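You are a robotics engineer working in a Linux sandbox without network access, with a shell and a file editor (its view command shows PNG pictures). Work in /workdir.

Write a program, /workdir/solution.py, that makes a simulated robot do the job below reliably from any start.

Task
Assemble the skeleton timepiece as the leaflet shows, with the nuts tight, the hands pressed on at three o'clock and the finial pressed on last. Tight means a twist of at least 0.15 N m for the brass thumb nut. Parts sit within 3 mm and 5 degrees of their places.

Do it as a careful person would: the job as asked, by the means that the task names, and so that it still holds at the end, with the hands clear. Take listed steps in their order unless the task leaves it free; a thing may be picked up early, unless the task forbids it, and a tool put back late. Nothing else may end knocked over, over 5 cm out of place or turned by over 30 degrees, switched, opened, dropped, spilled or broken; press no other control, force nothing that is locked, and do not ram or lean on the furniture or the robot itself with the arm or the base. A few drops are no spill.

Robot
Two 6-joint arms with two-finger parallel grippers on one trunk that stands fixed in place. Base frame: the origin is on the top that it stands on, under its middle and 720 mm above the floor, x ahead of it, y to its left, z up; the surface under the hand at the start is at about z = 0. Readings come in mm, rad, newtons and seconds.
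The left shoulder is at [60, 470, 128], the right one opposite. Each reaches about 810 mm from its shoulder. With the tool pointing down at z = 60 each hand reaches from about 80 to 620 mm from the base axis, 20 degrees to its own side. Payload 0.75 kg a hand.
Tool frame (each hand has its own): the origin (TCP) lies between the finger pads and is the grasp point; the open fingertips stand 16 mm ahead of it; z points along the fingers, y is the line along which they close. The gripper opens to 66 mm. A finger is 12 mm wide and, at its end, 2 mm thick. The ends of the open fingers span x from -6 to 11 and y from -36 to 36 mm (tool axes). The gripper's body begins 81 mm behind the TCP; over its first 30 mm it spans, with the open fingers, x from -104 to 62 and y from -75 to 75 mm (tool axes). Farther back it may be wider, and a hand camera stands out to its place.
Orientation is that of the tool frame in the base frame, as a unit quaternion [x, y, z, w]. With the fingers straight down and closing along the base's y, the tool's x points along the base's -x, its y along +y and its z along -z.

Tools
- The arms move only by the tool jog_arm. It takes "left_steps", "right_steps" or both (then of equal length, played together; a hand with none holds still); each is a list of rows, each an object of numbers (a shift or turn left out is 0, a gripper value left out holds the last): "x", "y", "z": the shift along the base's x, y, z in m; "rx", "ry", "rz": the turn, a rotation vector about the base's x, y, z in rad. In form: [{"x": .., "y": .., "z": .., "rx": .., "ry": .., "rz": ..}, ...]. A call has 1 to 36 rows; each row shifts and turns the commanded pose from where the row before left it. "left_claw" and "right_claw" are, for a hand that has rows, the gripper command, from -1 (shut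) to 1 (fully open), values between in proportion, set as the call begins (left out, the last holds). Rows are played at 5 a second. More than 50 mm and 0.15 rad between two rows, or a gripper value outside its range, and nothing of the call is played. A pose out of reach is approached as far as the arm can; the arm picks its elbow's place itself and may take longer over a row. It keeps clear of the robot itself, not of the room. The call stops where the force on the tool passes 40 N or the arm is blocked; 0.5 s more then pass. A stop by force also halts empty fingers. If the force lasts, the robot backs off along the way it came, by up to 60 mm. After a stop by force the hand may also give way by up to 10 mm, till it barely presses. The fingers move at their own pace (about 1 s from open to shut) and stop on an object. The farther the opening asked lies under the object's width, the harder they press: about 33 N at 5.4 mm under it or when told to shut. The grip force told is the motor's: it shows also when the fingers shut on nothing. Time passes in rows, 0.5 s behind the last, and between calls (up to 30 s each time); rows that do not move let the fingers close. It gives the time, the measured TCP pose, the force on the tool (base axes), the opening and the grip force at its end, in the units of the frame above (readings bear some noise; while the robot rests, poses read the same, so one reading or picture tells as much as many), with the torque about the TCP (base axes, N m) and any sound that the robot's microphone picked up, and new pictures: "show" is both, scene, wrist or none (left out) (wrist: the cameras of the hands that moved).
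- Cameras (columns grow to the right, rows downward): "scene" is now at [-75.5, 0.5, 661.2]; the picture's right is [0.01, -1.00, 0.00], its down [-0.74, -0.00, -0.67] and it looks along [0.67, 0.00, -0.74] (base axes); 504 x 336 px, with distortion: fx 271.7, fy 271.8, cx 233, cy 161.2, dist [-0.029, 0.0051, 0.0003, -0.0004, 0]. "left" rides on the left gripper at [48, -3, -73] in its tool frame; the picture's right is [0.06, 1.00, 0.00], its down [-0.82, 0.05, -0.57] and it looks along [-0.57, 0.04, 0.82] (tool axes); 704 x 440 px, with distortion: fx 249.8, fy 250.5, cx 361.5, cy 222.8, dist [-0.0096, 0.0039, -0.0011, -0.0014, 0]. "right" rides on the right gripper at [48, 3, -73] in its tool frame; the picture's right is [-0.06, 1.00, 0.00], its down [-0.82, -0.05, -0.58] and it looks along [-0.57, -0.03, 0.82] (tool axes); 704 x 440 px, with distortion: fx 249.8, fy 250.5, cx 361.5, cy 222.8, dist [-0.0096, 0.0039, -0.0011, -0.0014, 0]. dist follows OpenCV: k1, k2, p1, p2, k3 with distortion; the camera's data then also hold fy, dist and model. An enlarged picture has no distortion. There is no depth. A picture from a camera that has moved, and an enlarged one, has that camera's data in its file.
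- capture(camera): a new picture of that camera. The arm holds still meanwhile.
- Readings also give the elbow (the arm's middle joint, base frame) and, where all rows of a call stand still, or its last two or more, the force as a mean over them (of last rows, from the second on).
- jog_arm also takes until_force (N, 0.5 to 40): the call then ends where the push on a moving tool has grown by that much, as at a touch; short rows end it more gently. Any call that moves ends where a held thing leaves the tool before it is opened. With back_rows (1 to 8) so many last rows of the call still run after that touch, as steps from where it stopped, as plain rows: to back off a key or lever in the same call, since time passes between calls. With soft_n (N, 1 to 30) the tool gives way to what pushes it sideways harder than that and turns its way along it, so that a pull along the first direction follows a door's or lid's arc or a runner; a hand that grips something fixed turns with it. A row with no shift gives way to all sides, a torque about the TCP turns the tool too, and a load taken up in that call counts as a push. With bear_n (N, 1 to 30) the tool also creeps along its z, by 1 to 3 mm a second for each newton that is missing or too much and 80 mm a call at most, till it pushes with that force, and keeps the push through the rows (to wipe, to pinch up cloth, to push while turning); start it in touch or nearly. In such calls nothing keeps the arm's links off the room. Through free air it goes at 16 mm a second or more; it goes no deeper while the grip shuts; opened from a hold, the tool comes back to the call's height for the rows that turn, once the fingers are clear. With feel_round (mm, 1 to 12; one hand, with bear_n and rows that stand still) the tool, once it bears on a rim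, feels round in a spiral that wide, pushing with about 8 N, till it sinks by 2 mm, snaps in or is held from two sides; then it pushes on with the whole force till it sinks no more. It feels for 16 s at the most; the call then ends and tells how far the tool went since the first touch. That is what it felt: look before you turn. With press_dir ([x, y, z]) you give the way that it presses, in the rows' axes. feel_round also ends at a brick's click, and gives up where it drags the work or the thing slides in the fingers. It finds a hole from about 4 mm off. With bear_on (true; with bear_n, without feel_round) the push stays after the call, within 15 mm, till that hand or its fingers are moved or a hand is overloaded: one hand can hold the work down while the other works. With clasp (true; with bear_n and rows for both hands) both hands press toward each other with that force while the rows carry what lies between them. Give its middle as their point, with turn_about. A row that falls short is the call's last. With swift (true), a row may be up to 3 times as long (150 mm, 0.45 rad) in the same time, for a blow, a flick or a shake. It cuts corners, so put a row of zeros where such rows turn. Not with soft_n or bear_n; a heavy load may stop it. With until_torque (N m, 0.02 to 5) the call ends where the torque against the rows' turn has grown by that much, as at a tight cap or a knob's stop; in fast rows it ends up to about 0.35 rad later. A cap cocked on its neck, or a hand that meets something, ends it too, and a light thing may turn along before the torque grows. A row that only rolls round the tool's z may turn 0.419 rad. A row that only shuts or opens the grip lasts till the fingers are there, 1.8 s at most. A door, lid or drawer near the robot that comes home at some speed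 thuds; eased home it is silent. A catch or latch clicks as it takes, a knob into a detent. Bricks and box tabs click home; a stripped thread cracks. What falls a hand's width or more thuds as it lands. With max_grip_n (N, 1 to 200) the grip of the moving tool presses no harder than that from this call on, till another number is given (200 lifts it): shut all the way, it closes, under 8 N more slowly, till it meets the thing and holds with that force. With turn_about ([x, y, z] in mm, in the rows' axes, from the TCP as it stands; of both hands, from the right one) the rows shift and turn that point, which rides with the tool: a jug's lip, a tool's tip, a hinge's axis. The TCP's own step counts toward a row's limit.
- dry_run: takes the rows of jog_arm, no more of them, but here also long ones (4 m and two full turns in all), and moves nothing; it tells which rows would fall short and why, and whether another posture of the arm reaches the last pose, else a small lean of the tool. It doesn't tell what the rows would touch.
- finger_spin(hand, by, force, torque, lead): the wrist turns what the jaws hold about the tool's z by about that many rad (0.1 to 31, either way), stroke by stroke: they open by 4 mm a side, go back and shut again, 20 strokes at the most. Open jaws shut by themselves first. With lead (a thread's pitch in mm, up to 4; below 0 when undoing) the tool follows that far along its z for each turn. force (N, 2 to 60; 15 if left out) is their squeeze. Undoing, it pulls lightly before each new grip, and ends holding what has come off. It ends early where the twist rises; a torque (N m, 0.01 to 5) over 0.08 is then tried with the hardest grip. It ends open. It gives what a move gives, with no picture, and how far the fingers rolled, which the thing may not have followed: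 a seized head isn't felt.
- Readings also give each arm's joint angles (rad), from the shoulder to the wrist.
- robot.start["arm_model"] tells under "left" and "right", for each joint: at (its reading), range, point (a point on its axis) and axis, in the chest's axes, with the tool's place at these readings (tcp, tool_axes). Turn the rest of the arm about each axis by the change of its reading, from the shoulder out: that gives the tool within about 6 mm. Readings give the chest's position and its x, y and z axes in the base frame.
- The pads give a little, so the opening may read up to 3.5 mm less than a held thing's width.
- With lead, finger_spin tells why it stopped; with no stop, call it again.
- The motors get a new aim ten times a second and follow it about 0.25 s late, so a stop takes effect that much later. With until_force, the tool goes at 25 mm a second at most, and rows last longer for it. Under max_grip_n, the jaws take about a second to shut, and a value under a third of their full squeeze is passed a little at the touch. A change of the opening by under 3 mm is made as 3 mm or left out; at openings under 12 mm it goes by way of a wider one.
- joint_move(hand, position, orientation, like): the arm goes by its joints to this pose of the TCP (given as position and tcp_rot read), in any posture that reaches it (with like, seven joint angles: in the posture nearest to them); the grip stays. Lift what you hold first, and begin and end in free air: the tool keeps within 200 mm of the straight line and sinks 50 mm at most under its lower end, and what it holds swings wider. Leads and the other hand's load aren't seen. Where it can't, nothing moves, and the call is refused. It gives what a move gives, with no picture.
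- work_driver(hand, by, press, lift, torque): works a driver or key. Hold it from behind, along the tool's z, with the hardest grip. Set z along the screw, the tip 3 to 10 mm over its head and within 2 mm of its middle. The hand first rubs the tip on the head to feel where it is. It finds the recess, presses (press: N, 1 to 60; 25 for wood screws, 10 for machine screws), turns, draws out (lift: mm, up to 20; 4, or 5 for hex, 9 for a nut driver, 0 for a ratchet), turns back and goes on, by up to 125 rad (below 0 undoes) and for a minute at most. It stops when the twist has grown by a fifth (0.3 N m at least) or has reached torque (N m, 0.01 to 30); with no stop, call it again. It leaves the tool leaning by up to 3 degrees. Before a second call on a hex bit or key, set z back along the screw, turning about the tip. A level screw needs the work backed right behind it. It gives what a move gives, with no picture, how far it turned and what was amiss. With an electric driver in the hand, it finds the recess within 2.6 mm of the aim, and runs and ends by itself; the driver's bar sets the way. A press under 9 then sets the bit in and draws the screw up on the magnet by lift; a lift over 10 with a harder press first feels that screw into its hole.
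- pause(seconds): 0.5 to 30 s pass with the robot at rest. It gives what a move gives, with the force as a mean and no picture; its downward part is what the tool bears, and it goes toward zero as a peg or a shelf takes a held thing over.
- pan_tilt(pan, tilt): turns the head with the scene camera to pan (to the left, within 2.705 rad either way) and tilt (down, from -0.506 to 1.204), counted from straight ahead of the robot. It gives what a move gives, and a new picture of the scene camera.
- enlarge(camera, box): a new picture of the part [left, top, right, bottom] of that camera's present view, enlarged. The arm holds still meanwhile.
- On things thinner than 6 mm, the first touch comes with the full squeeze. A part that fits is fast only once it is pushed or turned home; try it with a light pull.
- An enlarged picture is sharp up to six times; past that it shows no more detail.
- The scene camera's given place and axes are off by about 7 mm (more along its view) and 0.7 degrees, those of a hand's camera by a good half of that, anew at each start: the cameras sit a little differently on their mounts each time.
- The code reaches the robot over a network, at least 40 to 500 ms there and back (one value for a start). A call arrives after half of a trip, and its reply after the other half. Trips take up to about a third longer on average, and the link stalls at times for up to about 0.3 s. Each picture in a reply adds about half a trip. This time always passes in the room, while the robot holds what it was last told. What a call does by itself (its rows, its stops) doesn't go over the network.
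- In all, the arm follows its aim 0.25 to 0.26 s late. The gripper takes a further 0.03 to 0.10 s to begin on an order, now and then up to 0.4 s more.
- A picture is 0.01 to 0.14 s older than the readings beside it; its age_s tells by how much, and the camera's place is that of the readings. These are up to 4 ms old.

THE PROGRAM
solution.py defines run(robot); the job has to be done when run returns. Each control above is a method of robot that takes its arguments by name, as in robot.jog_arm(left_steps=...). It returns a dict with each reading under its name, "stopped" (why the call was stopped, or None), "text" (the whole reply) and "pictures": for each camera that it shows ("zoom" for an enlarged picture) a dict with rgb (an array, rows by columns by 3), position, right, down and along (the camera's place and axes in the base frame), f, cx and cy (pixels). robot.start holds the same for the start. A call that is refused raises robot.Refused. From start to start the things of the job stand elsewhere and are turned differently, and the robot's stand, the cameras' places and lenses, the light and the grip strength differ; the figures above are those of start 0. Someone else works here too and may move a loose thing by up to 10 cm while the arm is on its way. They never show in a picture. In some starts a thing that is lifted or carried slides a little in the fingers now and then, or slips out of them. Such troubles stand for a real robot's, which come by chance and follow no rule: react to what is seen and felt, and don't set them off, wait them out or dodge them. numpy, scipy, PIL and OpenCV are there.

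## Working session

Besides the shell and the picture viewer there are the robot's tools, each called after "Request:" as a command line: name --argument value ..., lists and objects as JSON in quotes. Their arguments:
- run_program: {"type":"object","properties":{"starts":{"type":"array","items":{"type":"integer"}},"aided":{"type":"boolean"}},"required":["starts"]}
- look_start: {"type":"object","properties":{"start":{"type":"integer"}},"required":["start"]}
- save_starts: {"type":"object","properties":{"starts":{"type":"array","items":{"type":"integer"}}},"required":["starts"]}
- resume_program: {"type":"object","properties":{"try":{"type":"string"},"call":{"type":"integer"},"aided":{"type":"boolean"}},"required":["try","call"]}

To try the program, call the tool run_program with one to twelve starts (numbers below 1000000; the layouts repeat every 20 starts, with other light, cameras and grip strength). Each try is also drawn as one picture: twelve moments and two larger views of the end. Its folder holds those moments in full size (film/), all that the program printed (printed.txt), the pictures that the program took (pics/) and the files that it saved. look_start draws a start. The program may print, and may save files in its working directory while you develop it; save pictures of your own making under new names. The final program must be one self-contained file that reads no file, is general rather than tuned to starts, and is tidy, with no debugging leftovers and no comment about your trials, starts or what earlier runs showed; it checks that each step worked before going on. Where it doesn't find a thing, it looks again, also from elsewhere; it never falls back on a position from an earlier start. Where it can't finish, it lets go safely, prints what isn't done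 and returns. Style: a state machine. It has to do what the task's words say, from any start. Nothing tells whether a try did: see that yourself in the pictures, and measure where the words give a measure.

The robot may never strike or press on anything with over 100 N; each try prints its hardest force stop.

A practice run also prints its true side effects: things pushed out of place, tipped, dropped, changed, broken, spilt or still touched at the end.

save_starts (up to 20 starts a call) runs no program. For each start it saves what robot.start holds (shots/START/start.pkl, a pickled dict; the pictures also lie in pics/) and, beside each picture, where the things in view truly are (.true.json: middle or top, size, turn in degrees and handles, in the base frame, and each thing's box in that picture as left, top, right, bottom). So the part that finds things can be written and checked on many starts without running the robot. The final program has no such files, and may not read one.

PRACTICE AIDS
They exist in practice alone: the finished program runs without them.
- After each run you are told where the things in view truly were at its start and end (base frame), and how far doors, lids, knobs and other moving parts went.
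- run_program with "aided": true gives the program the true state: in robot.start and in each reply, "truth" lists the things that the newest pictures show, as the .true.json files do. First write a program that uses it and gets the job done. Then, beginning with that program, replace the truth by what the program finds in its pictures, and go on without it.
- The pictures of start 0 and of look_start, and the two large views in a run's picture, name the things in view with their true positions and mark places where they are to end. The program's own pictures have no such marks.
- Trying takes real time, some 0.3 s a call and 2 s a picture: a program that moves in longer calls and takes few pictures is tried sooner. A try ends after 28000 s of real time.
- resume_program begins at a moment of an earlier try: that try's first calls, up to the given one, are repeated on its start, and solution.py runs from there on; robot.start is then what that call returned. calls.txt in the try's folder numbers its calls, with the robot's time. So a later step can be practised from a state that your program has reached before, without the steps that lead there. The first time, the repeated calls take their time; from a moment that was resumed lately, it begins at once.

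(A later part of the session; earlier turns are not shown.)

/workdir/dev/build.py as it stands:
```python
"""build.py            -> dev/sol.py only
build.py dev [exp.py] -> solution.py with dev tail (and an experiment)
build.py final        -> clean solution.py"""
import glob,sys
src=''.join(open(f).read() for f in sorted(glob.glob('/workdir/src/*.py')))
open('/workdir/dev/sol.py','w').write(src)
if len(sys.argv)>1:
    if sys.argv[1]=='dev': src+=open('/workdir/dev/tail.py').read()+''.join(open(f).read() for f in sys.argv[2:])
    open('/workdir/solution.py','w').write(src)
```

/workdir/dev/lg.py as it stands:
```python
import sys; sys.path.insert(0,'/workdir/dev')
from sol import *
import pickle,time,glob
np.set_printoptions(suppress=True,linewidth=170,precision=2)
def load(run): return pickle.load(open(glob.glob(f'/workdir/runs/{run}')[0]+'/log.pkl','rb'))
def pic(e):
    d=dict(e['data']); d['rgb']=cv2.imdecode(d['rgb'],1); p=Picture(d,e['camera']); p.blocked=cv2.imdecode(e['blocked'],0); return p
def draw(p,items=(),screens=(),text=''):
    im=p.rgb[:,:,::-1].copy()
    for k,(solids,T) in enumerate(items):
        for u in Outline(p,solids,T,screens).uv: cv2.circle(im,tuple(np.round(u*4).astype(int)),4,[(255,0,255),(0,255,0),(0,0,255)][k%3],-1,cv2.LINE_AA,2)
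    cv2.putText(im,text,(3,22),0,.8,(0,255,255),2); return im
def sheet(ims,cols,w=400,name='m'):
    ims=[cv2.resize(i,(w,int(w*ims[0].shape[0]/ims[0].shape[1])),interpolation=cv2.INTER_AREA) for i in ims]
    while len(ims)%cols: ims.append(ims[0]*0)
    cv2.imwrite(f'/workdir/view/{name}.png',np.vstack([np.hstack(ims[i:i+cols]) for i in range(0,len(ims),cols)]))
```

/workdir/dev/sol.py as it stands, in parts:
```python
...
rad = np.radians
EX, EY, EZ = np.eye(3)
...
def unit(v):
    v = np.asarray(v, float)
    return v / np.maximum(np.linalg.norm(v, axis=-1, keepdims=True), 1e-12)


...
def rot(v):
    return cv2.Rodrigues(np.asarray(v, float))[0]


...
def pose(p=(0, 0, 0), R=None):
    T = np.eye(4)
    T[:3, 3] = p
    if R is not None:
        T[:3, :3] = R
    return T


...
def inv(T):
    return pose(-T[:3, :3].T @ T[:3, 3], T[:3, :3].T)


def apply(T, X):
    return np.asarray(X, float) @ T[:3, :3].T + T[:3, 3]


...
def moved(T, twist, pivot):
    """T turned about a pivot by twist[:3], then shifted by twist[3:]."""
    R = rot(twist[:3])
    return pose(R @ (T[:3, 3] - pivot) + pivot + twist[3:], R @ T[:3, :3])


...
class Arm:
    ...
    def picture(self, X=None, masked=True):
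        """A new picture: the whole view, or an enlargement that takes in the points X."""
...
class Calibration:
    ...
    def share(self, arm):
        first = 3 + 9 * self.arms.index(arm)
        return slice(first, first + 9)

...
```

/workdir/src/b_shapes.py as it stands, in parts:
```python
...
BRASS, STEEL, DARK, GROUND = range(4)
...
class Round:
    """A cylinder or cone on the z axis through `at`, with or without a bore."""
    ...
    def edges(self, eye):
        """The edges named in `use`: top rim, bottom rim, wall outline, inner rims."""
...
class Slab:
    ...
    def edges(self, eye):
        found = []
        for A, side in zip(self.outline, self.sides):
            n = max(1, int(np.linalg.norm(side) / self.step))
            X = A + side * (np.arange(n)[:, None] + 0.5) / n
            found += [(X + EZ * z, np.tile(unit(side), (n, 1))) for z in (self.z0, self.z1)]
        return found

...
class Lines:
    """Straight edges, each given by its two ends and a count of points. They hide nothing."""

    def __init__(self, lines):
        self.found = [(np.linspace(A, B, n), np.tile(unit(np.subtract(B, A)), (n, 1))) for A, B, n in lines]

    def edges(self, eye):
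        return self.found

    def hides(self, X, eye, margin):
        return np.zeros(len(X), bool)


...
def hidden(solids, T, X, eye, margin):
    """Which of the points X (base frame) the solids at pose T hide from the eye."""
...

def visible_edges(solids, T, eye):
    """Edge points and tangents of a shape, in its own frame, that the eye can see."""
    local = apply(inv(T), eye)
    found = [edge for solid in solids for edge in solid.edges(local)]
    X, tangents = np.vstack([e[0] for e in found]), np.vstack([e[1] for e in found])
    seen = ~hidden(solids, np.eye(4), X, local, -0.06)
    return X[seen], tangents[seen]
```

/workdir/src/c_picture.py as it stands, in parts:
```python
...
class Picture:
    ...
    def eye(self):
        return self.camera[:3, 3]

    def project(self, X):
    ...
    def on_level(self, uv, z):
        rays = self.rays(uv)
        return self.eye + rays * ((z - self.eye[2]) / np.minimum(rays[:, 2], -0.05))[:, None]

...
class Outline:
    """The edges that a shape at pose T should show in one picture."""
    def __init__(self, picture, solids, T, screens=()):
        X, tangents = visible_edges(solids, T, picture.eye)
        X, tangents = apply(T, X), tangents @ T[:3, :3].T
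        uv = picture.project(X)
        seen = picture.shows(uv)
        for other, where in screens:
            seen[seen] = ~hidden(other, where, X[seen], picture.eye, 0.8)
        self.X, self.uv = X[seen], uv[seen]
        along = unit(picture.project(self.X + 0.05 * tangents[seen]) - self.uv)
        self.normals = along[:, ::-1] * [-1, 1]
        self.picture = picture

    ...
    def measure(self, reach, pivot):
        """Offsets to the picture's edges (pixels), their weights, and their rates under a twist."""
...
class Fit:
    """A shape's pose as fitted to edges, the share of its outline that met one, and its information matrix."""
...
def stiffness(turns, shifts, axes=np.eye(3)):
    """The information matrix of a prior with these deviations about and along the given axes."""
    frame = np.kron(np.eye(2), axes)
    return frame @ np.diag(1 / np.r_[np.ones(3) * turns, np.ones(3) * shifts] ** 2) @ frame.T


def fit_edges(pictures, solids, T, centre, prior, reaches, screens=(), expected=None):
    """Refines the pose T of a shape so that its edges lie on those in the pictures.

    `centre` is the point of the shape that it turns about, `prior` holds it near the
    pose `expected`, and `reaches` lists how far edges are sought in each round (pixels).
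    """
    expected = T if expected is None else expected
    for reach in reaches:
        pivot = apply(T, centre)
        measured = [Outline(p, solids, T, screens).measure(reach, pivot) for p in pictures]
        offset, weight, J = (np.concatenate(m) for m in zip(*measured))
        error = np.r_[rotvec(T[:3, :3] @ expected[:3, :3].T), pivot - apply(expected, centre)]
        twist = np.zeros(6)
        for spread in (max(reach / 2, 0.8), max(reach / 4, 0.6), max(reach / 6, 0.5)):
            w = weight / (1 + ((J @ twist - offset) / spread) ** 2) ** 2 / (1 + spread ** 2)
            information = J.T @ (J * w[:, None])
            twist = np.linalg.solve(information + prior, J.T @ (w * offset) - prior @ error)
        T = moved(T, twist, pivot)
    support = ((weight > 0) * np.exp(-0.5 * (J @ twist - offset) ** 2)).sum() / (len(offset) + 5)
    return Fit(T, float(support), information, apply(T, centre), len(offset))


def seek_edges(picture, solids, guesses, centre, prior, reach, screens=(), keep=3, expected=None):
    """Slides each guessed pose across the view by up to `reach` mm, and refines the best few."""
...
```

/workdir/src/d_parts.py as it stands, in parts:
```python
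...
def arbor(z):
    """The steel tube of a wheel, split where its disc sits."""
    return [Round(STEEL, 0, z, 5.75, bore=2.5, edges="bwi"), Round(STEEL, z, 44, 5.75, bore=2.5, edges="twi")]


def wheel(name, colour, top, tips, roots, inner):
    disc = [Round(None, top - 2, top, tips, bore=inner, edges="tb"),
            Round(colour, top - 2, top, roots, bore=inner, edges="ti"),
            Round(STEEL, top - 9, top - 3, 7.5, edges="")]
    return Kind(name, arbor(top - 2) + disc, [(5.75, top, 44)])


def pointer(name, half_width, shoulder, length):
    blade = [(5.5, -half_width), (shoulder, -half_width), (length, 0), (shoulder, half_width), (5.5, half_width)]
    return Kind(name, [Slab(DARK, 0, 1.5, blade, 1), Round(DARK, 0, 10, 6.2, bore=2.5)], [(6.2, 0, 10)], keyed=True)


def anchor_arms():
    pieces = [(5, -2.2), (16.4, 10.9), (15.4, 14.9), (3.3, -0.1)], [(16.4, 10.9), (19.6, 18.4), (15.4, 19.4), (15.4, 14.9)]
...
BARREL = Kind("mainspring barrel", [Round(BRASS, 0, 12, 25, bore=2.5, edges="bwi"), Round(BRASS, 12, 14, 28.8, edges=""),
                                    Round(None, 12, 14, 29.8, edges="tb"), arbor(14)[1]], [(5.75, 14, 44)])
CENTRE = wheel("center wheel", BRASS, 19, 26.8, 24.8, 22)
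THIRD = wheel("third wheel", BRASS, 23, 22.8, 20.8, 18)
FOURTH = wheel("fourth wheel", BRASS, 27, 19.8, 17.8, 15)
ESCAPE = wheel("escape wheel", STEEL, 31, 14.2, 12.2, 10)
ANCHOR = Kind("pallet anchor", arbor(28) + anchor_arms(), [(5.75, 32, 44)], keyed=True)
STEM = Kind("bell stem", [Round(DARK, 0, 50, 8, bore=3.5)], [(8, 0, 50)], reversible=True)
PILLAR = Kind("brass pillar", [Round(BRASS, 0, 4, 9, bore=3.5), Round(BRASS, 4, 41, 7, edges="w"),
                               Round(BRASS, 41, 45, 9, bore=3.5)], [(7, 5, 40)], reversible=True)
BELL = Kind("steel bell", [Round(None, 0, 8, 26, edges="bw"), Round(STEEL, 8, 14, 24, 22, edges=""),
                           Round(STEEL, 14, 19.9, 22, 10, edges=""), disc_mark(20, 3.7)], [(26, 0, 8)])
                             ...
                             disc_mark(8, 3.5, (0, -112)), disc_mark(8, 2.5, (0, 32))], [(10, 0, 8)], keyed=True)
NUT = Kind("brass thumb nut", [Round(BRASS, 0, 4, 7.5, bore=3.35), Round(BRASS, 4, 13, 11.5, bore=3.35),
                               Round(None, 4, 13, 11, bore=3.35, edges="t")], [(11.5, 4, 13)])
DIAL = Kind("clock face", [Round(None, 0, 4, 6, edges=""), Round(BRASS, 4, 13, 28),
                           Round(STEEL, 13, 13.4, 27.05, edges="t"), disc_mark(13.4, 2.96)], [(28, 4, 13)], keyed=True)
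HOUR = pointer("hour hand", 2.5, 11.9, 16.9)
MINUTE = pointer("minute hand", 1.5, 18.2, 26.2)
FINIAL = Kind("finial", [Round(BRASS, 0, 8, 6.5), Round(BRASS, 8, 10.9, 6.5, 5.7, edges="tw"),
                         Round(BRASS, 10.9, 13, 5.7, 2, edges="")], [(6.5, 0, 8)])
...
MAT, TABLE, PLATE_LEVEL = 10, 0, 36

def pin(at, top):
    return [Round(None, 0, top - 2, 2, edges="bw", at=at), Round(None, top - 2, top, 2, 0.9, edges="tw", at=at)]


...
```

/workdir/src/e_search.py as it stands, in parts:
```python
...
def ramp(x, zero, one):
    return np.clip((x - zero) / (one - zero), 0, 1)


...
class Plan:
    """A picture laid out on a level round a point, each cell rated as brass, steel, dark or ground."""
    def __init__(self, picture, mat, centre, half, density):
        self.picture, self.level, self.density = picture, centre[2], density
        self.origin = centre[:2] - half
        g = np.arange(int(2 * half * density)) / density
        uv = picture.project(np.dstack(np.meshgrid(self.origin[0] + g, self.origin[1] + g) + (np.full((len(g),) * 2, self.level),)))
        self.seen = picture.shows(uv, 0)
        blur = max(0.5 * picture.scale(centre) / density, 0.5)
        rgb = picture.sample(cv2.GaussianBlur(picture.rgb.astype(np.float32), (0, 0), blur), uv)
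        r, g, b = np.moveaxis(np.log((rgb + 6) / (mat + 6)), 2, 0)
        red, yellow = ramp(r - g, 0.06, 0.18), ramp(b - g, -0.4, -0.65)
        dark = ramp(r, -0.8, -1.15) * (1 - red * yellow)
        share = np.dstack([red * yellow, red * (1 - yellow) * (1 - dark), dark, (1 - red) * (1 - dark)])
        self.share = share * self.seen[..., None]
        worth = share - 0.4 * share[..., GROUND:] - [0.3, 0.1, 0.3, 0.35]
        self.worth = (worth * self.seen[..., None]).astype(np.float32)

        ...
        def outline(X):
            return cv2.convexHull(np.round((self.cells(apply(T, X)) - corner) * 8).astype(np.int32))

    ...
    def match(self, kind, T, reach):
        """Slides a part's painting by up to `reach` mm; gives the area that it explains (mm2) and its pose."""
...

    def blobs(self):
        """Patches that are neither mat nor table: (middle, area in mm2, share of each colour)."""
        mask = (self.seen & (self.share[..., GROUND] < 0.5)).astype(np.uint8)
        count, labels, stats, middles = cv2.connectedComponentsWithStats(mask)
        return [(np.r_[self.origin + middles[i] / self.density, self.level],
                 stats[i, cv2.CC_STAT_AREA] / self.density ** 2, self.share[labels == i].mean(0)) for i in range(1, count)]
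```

View /workdir/view/m.png

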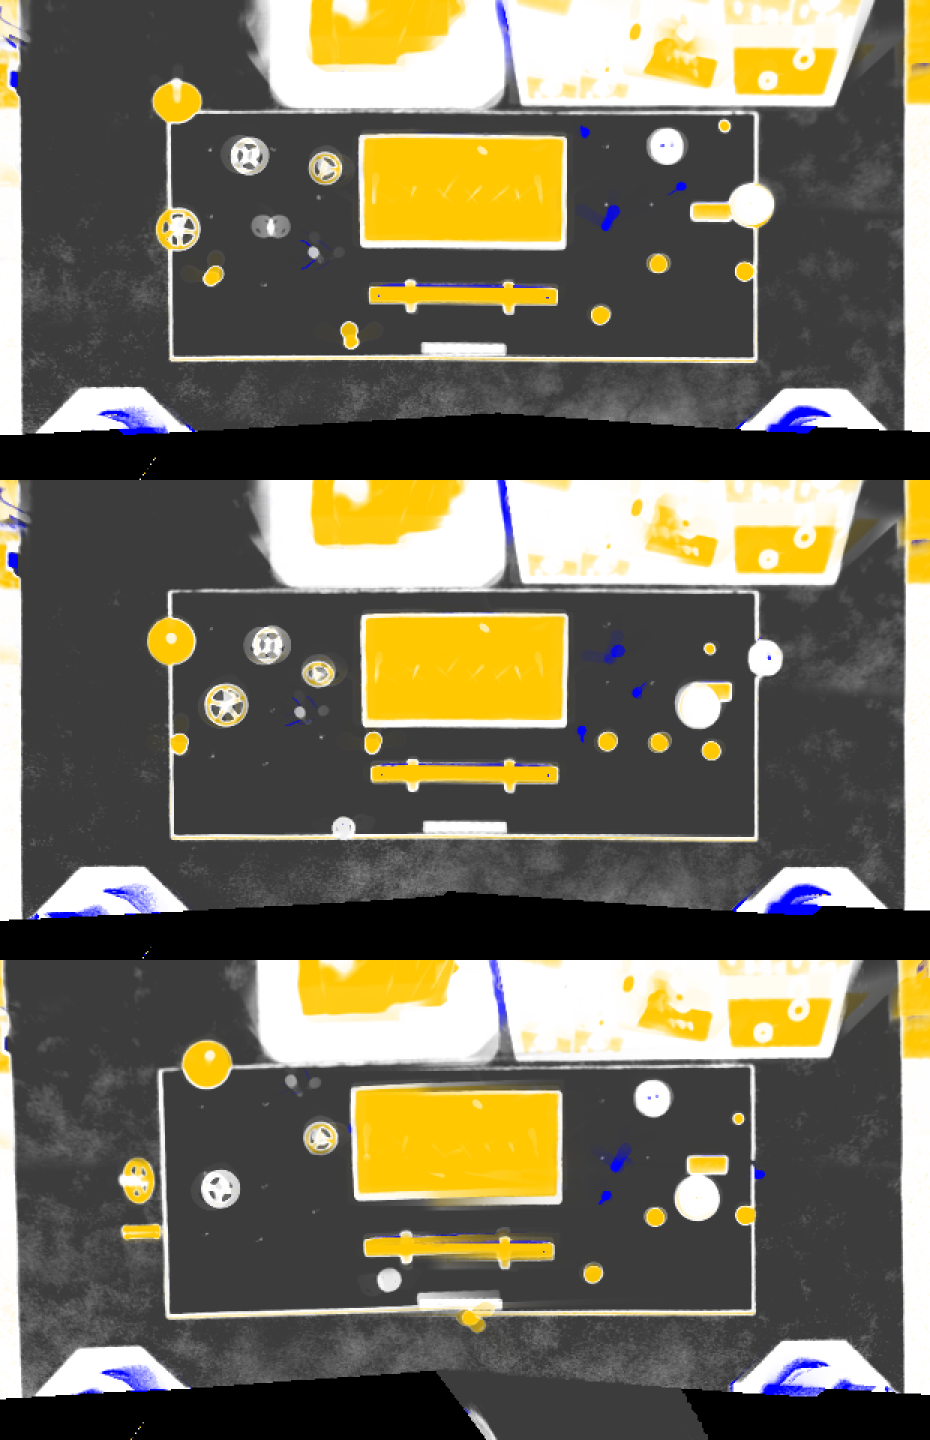

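```bash
cd /workdir/src; python - <<'EOF'
s=open('b_shapes.py').read()
a=s.index('def visible_edges')
s=s[:a]+'''def visible_edges(solids, T, eye):
    """Edge points and tangents of a shape, in its own frame, that the eye can see, and which are firm.

    The edges of a solid with no colour, such as a ring of teeth, show only in places.
    """
    local = apply(inv(T), eye)
    found = [(X, tangents, np.full(len(X), solid.colour is not None)) for solid in solids for X, tangents in solid.edges(local)]
    X, tangents, firm = (np.concatenate(column) for column in zip(*found))
    seen = ~hidden(solids, np.eye(4), X, local, -0.06)
    return X[seen], tangents[seen], firm[seen]


'''
s=s.replace('''They hide nothing."""

''','''They hide nothing."""
    colour = DARK

''')
open('b_shapes.py','w').write(s)
s=open('c_picture.py').read()
s=s.replace("X, tangents = visible_edges(","X, tangents, firm = visible_edges(").replace("self.X, self.uv = X[seen], uv[seen]","self.X, self.uv, self.firm = X[seen], uv[seen], firm[seen]")
s=s.replace("""        measured = [Outline(p, solids, T, screens).measure(reach, pivot) for p in pictures]
        offset, weight, J = (np.concatenate(m) for m in zip(*measured))
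""","""        outlines = [Outline(picture, solids, T, screens) for picture in pictures]
        offset, weight, J = (np.concatenate(m) for m in zip(*[outline.measure(reach, pivot) for outline in outlines]))
""")
s=s.replace("""    support = ((weight > 0) * np.exp(-0.5 * (J @ twist - offset) ** 2)).sum() / (len(offset) + 5)
    return Fit(T, float(support), information, apply(T, centre), len(offset))
""","""    met = (weight > 0) * np.exp(-0.5 * (J @ twist - offset) ** 2)
    due = np.where(np.concatenate([outline.firm for outline in outlines]), 1, 0.35)
    return Fit(T, float(met @ due / (due @ due + 5)), information, apply(T, centre), len(offset))
""")
open('c_picture.py','w').write(s)
s=open('d_parts.py').read()
s=s.replace('''            Round(colour, top - 2, top, roots, bore=inner, edges="ti"),
''','''            Round(None, top - 2, top, roots, bore=inner, edges="t"),
            Round(colour, top - 2, top, (tips + roots) / 2 - 0.3, bore=inner, edges="i"),
''')
s=s.replace('''Round(BRASS, 4, 13, 11.5, bore=3.35),
                               Round(None, 4, 13, 11, bore=3.35, edges="t")]''','''Round(BRASS, 4, 13, 11, bore=3.35, edges="i"),
                               Round(None, 4, 13, 11.5, bore=3.35, edges="tbw"),
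                               Round(None, 4, 13, 11, bore=3.35, edges="t")]''')
a=s.index('def pin(')
s=s[:a]+s[a:].replace('Round(None','Round(STEEL')
s+='''KINDS = [BARREL, CENTRE, THIRD, FOURTH, ESCAPE, ANCHOR, STEM, PILLAR, BELL, NUT, DIAL, HOUR, MINUTE, FINIAL]


'''
s=s.replace("keyed=True)\n\n\nKINDS","keyed=True)\nKINDS")
open('d_parts.py','w').write(s)
s=open('e_search.py').read()
s=s.replace("ramp(b - g, -0.4, -0.65)","ramp(r - b, 0.78, 1.05)")
a=s.index('    def blobs')
s=s[:a]+'''    def bulky(self):
        """The cells of things that are far larger than any part."""
        disc = cv2.getStructuringElement(cv2.MORPH_ELLIPSE, (int(76 * self.density) | 1,) * 2)
        return cv2.morphologyEx((self.share[..., GROUND] < 0.5).astype(np.uint8), cv2.MORPH_OPEN, disc) > 0

    def spots(self):
        """Points where something small stands out from the ground, each with how much it does."""
        near_bulk = cv2.dilate(self.bulky().astype(np.uint8), np.ones((int(8 * self.density) | 1,) * 2, np.uint8)) > 0
        small = (ramp(self.share[..., GROUND], 0.7, 0.3) * ~near_bulk).astype(np.float32)
        thick = cv2.GaussianBlur(small, (0, 0), 5 * self.density)
        peak = (thick == cv2.dilate(thick, np.ones((int(24 * self.density) | 1,) * 2, np.uint8))) & (thick > 0.22)
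        return [(np.r_[self.origin + np.array([j, i]) / self.density, self.level], thick[i, j]) for i, j in np.argwhere(peak)]


def postures(kind, tilts):
    """Rotations of a part, spread over these tilts."""
    spins = np.arange(0, 2 * np.pi, np.pi / 12 if len(tilts) == 1 else np.pi / 4) if kind.keyed and kind is not DIAL else [0]
    for tilt in tilts:
        if tilt <= np.pi / 2 + 0.01 or not kind.reversible:
            for way in np.linspace(0, 2 * np.pi, max(1, round(16 * np.sin(tilt))), endpoint=False):
                for spin in spins:
                    yield rot(tilt * np.array([np.cos(way), np.sin(way), 0])) @ rot(EZ * spin)


def resting(kind, R, eye, point, level):
    """The pose of a part, turned by R, that touches a level and has its middle on the ray from the eye to a point."""
    height = level - ((kind.corners - kind.centre) @ R[2]).min()
    middle = eye + (point - eye) * (height - eye[2]) / (point[2] - eye[2])
    return pose(middle - R @ kind.centre, R)


def best_match(plan, kind, point, tilts, reach):
    """The pose in which a part, lying about a point, best explains the colours there, and its merit."""
    def attempt(R, near, reach):
        return plan.match(kind, resting(kind, R, plan.picture.eye, near, MAT - 2), reach)

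    matches = sorted((attempt(R, point, reach) for R in postures(kind, tilts)), key=lambda match: -match[0])[:3]
    for step in (0.2, 0.1, 0.05) * (len(tilts) > 1):
        for i, (_, T) in enumerate(matches):
            turns = np.vstack([np.zeros(3), T[:3, :3].T[:2 + kind.keyed], -T[:3, :3].T[:2 + kind.keyed]]) * step
            matches[i] = max((attempt(rot(v) @ T[:3, :3], apply(T, kind.centre), 3) for v in turns), key=lambda match: match[0])
    return max(matches, key=lambda match: match[0])


def refine(picture, kind, T, screens=(), reach=2.5):
    """Fits a part's edges, starting from a pose that may be some mm and degrees off."""
    middle = apply(T, kind.centre)
    away = unit(middle - picture.eye)
    turns = [np.zeros(3)] + [sign * 0.08 * axis for sign in (1, -1) for axis in T[:3, :3].T[:2 + kind.keyed]]
    guesses = [moved(T, np.r_[v, depth * away], middle) for v in turns for depth in (-3, 2, 8)]
    return seek_edges(picture, kind.solids, guesses, kind.centre, stiffness(0.1, 4), reach, screens, keep=4)


def identify(picture, mat, point, kinds, screens=(), reach=22):
    """Which of these kinds of part lies about a point, and how: (kind, fit), or None."""
    plan = Plan(picture, mat, point, 75, 1.25)
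    found = []
    for tilts in ([0], rad(np.arange(22.5, 181, 22.5))):
        matches = sorted(((*best_match(plan, kind, point, tilts, reach), kind) for kind in kinds), key=lambda match: -match[0])
        for area, T, kind in matches[:4]:
            if area > max(0.55 * matches[0][0], 25):
                fit = refine(picture, kind, T, screens)
                found.append((plan.match(kind, fit.T, 1)[0] * fit.support ** 2, kind, fit))
        found.sort(key=lambda item: -item[0])
        if found and found[0][2].support > 0.75 and found[0][1] is not NUT:
            break
    return found[0][1:] if found and found[0][2].support > 0.55 else None


'''
open('e_search.py','w').write(s)
EOF
cd ..; python dev/build.py; cat > dev/t2.py <<'EOF'
from lg import *
ims=[]
for run in('011_start0','011_start9','011_start17'):
    L=[e for e in load(run) if e['wide']]; 
    idx=[i for i,e in enumerate(L) if (i+1==len(L) or L[i+1]['call']-e['call']==2 or L[i+1]['side']!=e['side'])]
    n=0
    for i in idx:
        p=pic(L[i]); t=time.time(); pl=Plan(p,L[i]['mat'],np.r_[p.on_level([352,100],28)[0]],260,.8); S=pl.spots(); n+=len(S)
        im=p.rgb[:300,:,::-1].copy()
        for q,v in S: u=p.project(q).astype(int); cv2.circle(im,tuple(u),9,(0,0,255),1); cv2.putText(im,'%d'%(v*100),tuple(u+8),0,.45,(0,255,255))
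        if run=='011_start17': ims.append(im)
    print(n,time.time()-t)
sheet(ims[-12:],3,560)
EOF
python dev/t2.py
```

```text
1400 0.06972742080688477
1764 0.06841468811035156
2149 0.07112693786621094
```

View /workdir/view/m.png

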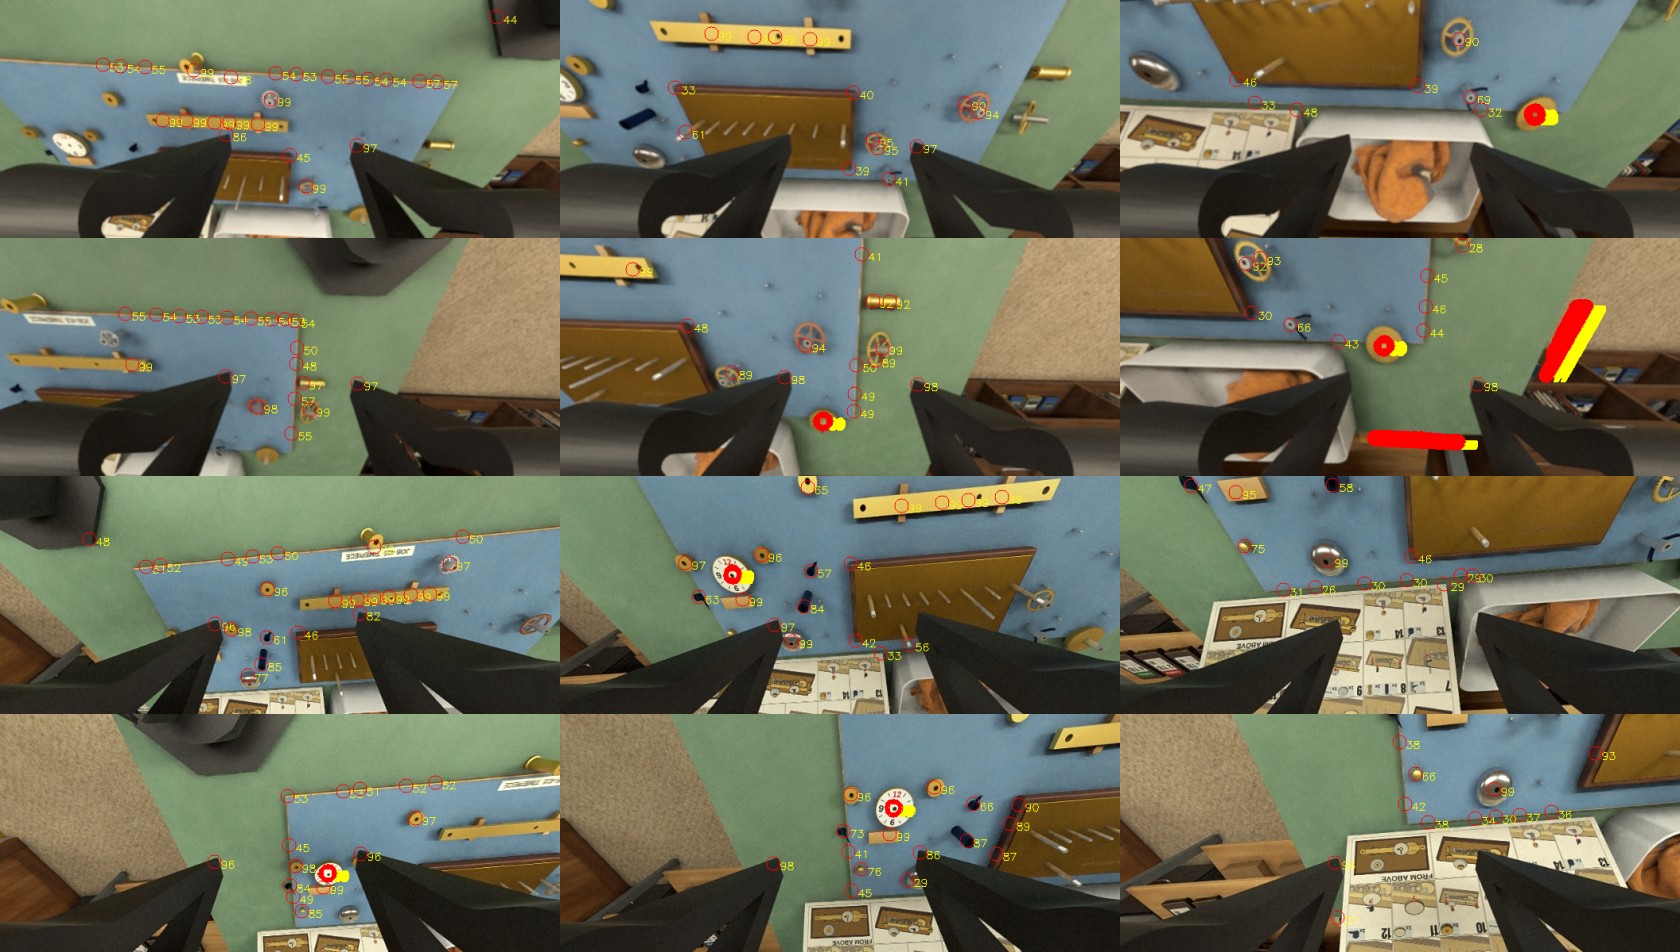

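```bash
cd /workdir; wc -l src/*.py dev/*.py; cat src/a_geometry.py src/b_shapes.py
```

```text
    89 src/a_geometry.py
   139 src/b_shapes.py
   185 src/c_picture.py
   104 src/d_parts.py
   138 src/e_search.py
   236 src/f_arm.py
    63 src/g_plate.py
    58 src/z_job.py
     9 dev/build.py
    33 dev/cal1.py
    27 dev/fing.py
    12 dev/geo0.py
    15 dev/geo1.py
   106 dev/geo2.py
    31 dev/geo3.py
    29 dev/geo4.py
    33 dev/kin.py
    16 dev/lg.py
    55 dev/lib0.py
    15 dev/mlog.py
    12 dev/mont.py
    35 dev/parts0.py
    40 dev/parts1.py
    20 dev/parts2.py
    67 dev/parts3.py
    27 dev/pfit.py
  1012 dev/sol.py
    21 dev/t1.py
    13 dev/t2.py
    49 dev/tail.py
    10 dev/truth.py
    44 dev/vis0.py
  2743 total
"""Assembles the skeleton timepiece with two arms and their hand cameras.

Lengths are in mm and angles in rad; a pose is a 4 x 4 matrix in the base frame.
The program is a state machine (class Job, at the end of the file).
"""
import cv2
import numpy as np
from scipy.spatial.transform import Rotation

rad = np.radians
EX, EY, EZ = np.eye(3)


# ---------------------------------------------------------------- geometry

def unit(v):
    v = np.asarray(v, float)
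    return v / np.maximum(np.linalg.norm(v, axis=-1, keepdims=True), 1e-12)


def cross(a, b):
    a, b = np.asarray(a, float), np.asarray(b, float)
    return a[..., [1, 2, 0]] * b[..., [2, 0, 1]] - a[..., [2, 0, 1]] * b[..., [1, 2, 0]]


def rot(v):
    return cv2.Rodrigues(np.asarray(v, float))[0]


def rotvec(R):
    return Rotation.from_matrix(R[:3, :3]).as_rotvec()


def pose(p=(0, 0, 0), R=None):
    T = np.eye(4)
    T[:3, 3] = p
    if R is not None:
        T[:3, :3] = R
    return T


def turn(v):
    return pose(R=rot(v))


def inv(T):
    return pose(-T[:3, :3].T @ T[:3, 3], T[:3, :3].T)


def apply(T, X):
    return np.asarray(X, float) @ T[:3, :3].T + T[:3, 3]


def square_up(M):
    u, _, v = np.linalg.svd(np.asarray(M, float))
    return u @ v


def wrap(a):
    return (a + np.pi) % (2 * np.pi) - np.pi


def angle(a, b):
    return float(np.arccos(np.clip(unit(a) @ unit(b), -1, 1)))


def heading(v):
    return float(np.arctan2(v[1], v[0]))


def swing(a, b):
    """The shortest rotation that takes direction a to direction b."""
    axis = cross(a, b)
    if np.linalg.norm(axis) < 1e-9:
        axis = cross(a, EX if abs(unit(a)[0]) < 0.9 else EY)
    return rot(unit(axis) * angle(a, b))


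def moved(T, twist, pivot):
    """T turned about a pivot by twist[:3], then shifted by twist[3:]."""
    R = rot(twist[:3])
    return pose(R @ (T[:3, 3] - pivot) + pivot + twist[3:], R @ T[:3, :3])


def ring(r, z, n, phase=0.0):
    a = (np.arange(n) + phase) * 2 * np.pi / n
    return np.c_[r * np.cos(a), r * np.sin(a), np.full(n, float(z))]


# ------------------------------------------------------------------ shapes
# A shape is a list of solids. Each solid tells where its edges lie as seen from
# an eye (points and tangents), which points it hides, and how far points are from it.

BRASS, STEEL, DARK, GROUND = range(4)


def outside(aside, z, z0, z1):
    """Signed distance from a prism, given the distance from its outline."""
    beyond = np.maximum(z0 - z, z - z1)
    return np.hypot(np.maximum(aside, 0), np.maximum(beyond, 0)) + np.minimum(np.maximum(aside, beyond), 0)


class Round:
    """A cylinder or cone on the z axis through `at`, with or without a bore."""

    def __init__(self, colour, z0, z1, r0, r1=None, bore=0.0, edges="tbwi", at=(0, 0)):
        self.colour, self.z0, self.z1, self.bore, self.use = colour, z0, z1, bore, edges
        self.r0, self.r1 = r0, r0 if r1 is None else r1
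        self.at = np.array([at[0], at[1], 0.0])

    def edges(self, eye):
        """The edges named in `use`: top rim, bottom rim, wall outline, inner rims."""
        eye = eye - self.at
        circles = [(self.r1, self.z1)] * ("t" in self.use) + [(self.r0, self.z0)] * ("b" in self.use)
        if self.bore and "i" in self.use:
            circles += [(self.bore, self.z1 if eye[2] > self.z0 else self.z0)]
        found = []
        for r, z in circles:
            X = ring(r, z, int(np.clip(3 * r + 16, 16, 64)), 0.3)
            found.append((X + self.at, unit(cross(EZ, X))))
        slope = (self.r1 - self.r0) / (self.z1 - self.z0)
        cosine = (self.r0 + slope * (eye[2] - self.z0)) / max(np.hypot(eye[0], eye[1]), 1e-6)
        if "w" in self.use and abs(cosine) < 0.98:
            n = int(np.clip((self.z1 - self.z0) / 1.5, 2, 14))
            s = (np.arange(n)[:, None] + 0.5) / n
            for side in (-1, 1):
                a = heading(eye) + side * np.arccos(cosine)
                out = np.array([np.cos(a), np.sin(a), 0])
                A, B = out * self.r0 + EZ * self.z0, out * self.r1 + EZ * self.z1
                found.append((A + s * (B - A) + self.at, np.tile(side * unit(B - A), (n, 1))))
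        return found

    def hides(self, X, eye, margin):
        X, d = X - self.at, eye - X
        dz = np.where(np.abs(d[:, 2]) < 1e-6, 1e-6, d[:, 2])
        ta, tb = (self.z0 - margin - X[:, 2]) / dz, (self.z1 + margin - X[:, 2]) / dz
        lo, hi = np.maximum(np.minimum(ta, tb), 0), np.minimum(np.maximum(ta, tb), 1)
        slope = (self.r1 - self.r0) / (self.z1 - self.z0)
        r, dr = self.r0 + margin + slope * (X[:, 2] - self.z0), slope * dz
        a = d[:, 0] ** 2 + d[:, 1] ** 2 - dr ** 2
        b = X[:, 0] * d[:, 0] + X[:, 1] * d[:, 1] - r * dr
        t = np.stack([lo, hi, np.clip(-b / np.where(a > 1e-9, a, 1e-9), lo, hi)])
        rho = np.hypot(X[:, 0] + t * d[:, 0], X[:, 1] + t * d[:, 1])
        return (lo < hi) & (rho < r + t * dr).any(0) & (rho[:2].max(0) > self.bore - margin)

    def distance(self, X):
        z = X[..., 2]
        r = np.interp(z, [self.z0, self.z1], [self.r0, self.r1])
        return outside(np.hypot(X[..., 0] - self.at[0], X[..., 1] - self.at[1]) - r, z, self.z0, self.z1)

    def corners(self):
        return np.vstack([ring(self.r0, self.z0, 20), ring(self.r1, self.z1, 20)]) + self.at


class Slab:
    """A convex outline (counter-clockwise), drawn out from z0 to z1."""
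    bore = 0.0

    def __init__(self, colour, z0, z1, outline, step=1.5):
        self.colour, self.z0, self.z1, self.step = colour, z0, z1, step
        self.outline = np.c_[np.array(outline, float), np.zeros(len(outline))]
        self.sides = np.roll(self.outline, -1, axis=0) - self.outline
        self.normals = unit(cross(self.sides, EZ))

    def edges(self, eye):
        found = []
        for A, side in zip(self.outline, self.sides):
            n = max(1, int(np.linalg.norm(side) / self.step))
            X = A + side * (np.arange(n)[:, None] + 0.5) / n
            found += [(X + EZ * z, np.tile(unit(side), (n, 1))) for z in (self.z0, self.z1)]
        return found

    def hides(self, X, eye, margin):
        N = np.vstack([self.normals, EZ, -EZ])
        limit = np.r_[(self.normals * self.outline).sum(1), self.z1, -self.z0] + margin
        rate, room = (eye - X) @ N.T, limit - X @ N.T
        t = room / np.where(np.abs(rate) < 1e-9, 1e-9, rate)
        lo, hi = np.where(rate < -1e-9, t, 0).max(1), np.where(rate >= -1e-9, t, 1).min(1)
        return np.maximum(lo, 0) < np.minimum(hi, 1)

    def distance(self, X):
        aside = (X @ self.normals.T - (self.normals * self.outline).sum(1)).max(-1)
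        return outside(aside, X[..., 2], self.z0, self.z1)

    def corners(self):
        return np.vstack([self.outline + EZ * self.z0, self.outline + EZ * self.z1])


class Lines:
    """Straight edges, each given by its two ends and a count of points. They hide nothing."""
    colour = DARK

    def __init__(self, lines):
        self.found = [(np.linspace(A, B, n), np.tile(unit(np.subtract(B, A)), (n, 1))) for A, B, n in lines]

    def edges(self, eye):
        return self.found

    def hides(self, X, eye, margin):
        return np.zeros(len(X), bool)


def rectangle(half_x, half_y):
    return [(half_x, -half_y), (half_x, half_y), (-half_x, half_y), (-half_x, -half_y)]


def hidden(solids, T, X, eye, margin):
    """Which of the points X (base frame) the solids at pose T hide from the eye."""
    back = inv(T)
    X, eye = apply(back, X), apply(back, eye)
    mask = np.zeros(len(X), bool)
    for solid in solids:
        mask |= solid.hides(X, eye, margin)
    return mask


def visible_edges(solids, T, eye):
    """Edge points and tangents of a shape, in its own frame, that the eye can see, and which are firm.

    The edges of a solid with no colour, such as a ring of teeth, show only in places.
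    """
    local = apply(inv(T), eye)
    found = [(X, tangents, np.full(len(X), solid.colour is not None)) for solid in solids for X, tangents in solid.edges(local)]
    X, tangents, firm = (np.concatenate(column) for column in zip(*found))
    seen = ~hidden(solids, np.eye(4), X, local, -0.06)
    return X[seen], tangents[seen], firm[seen]
```

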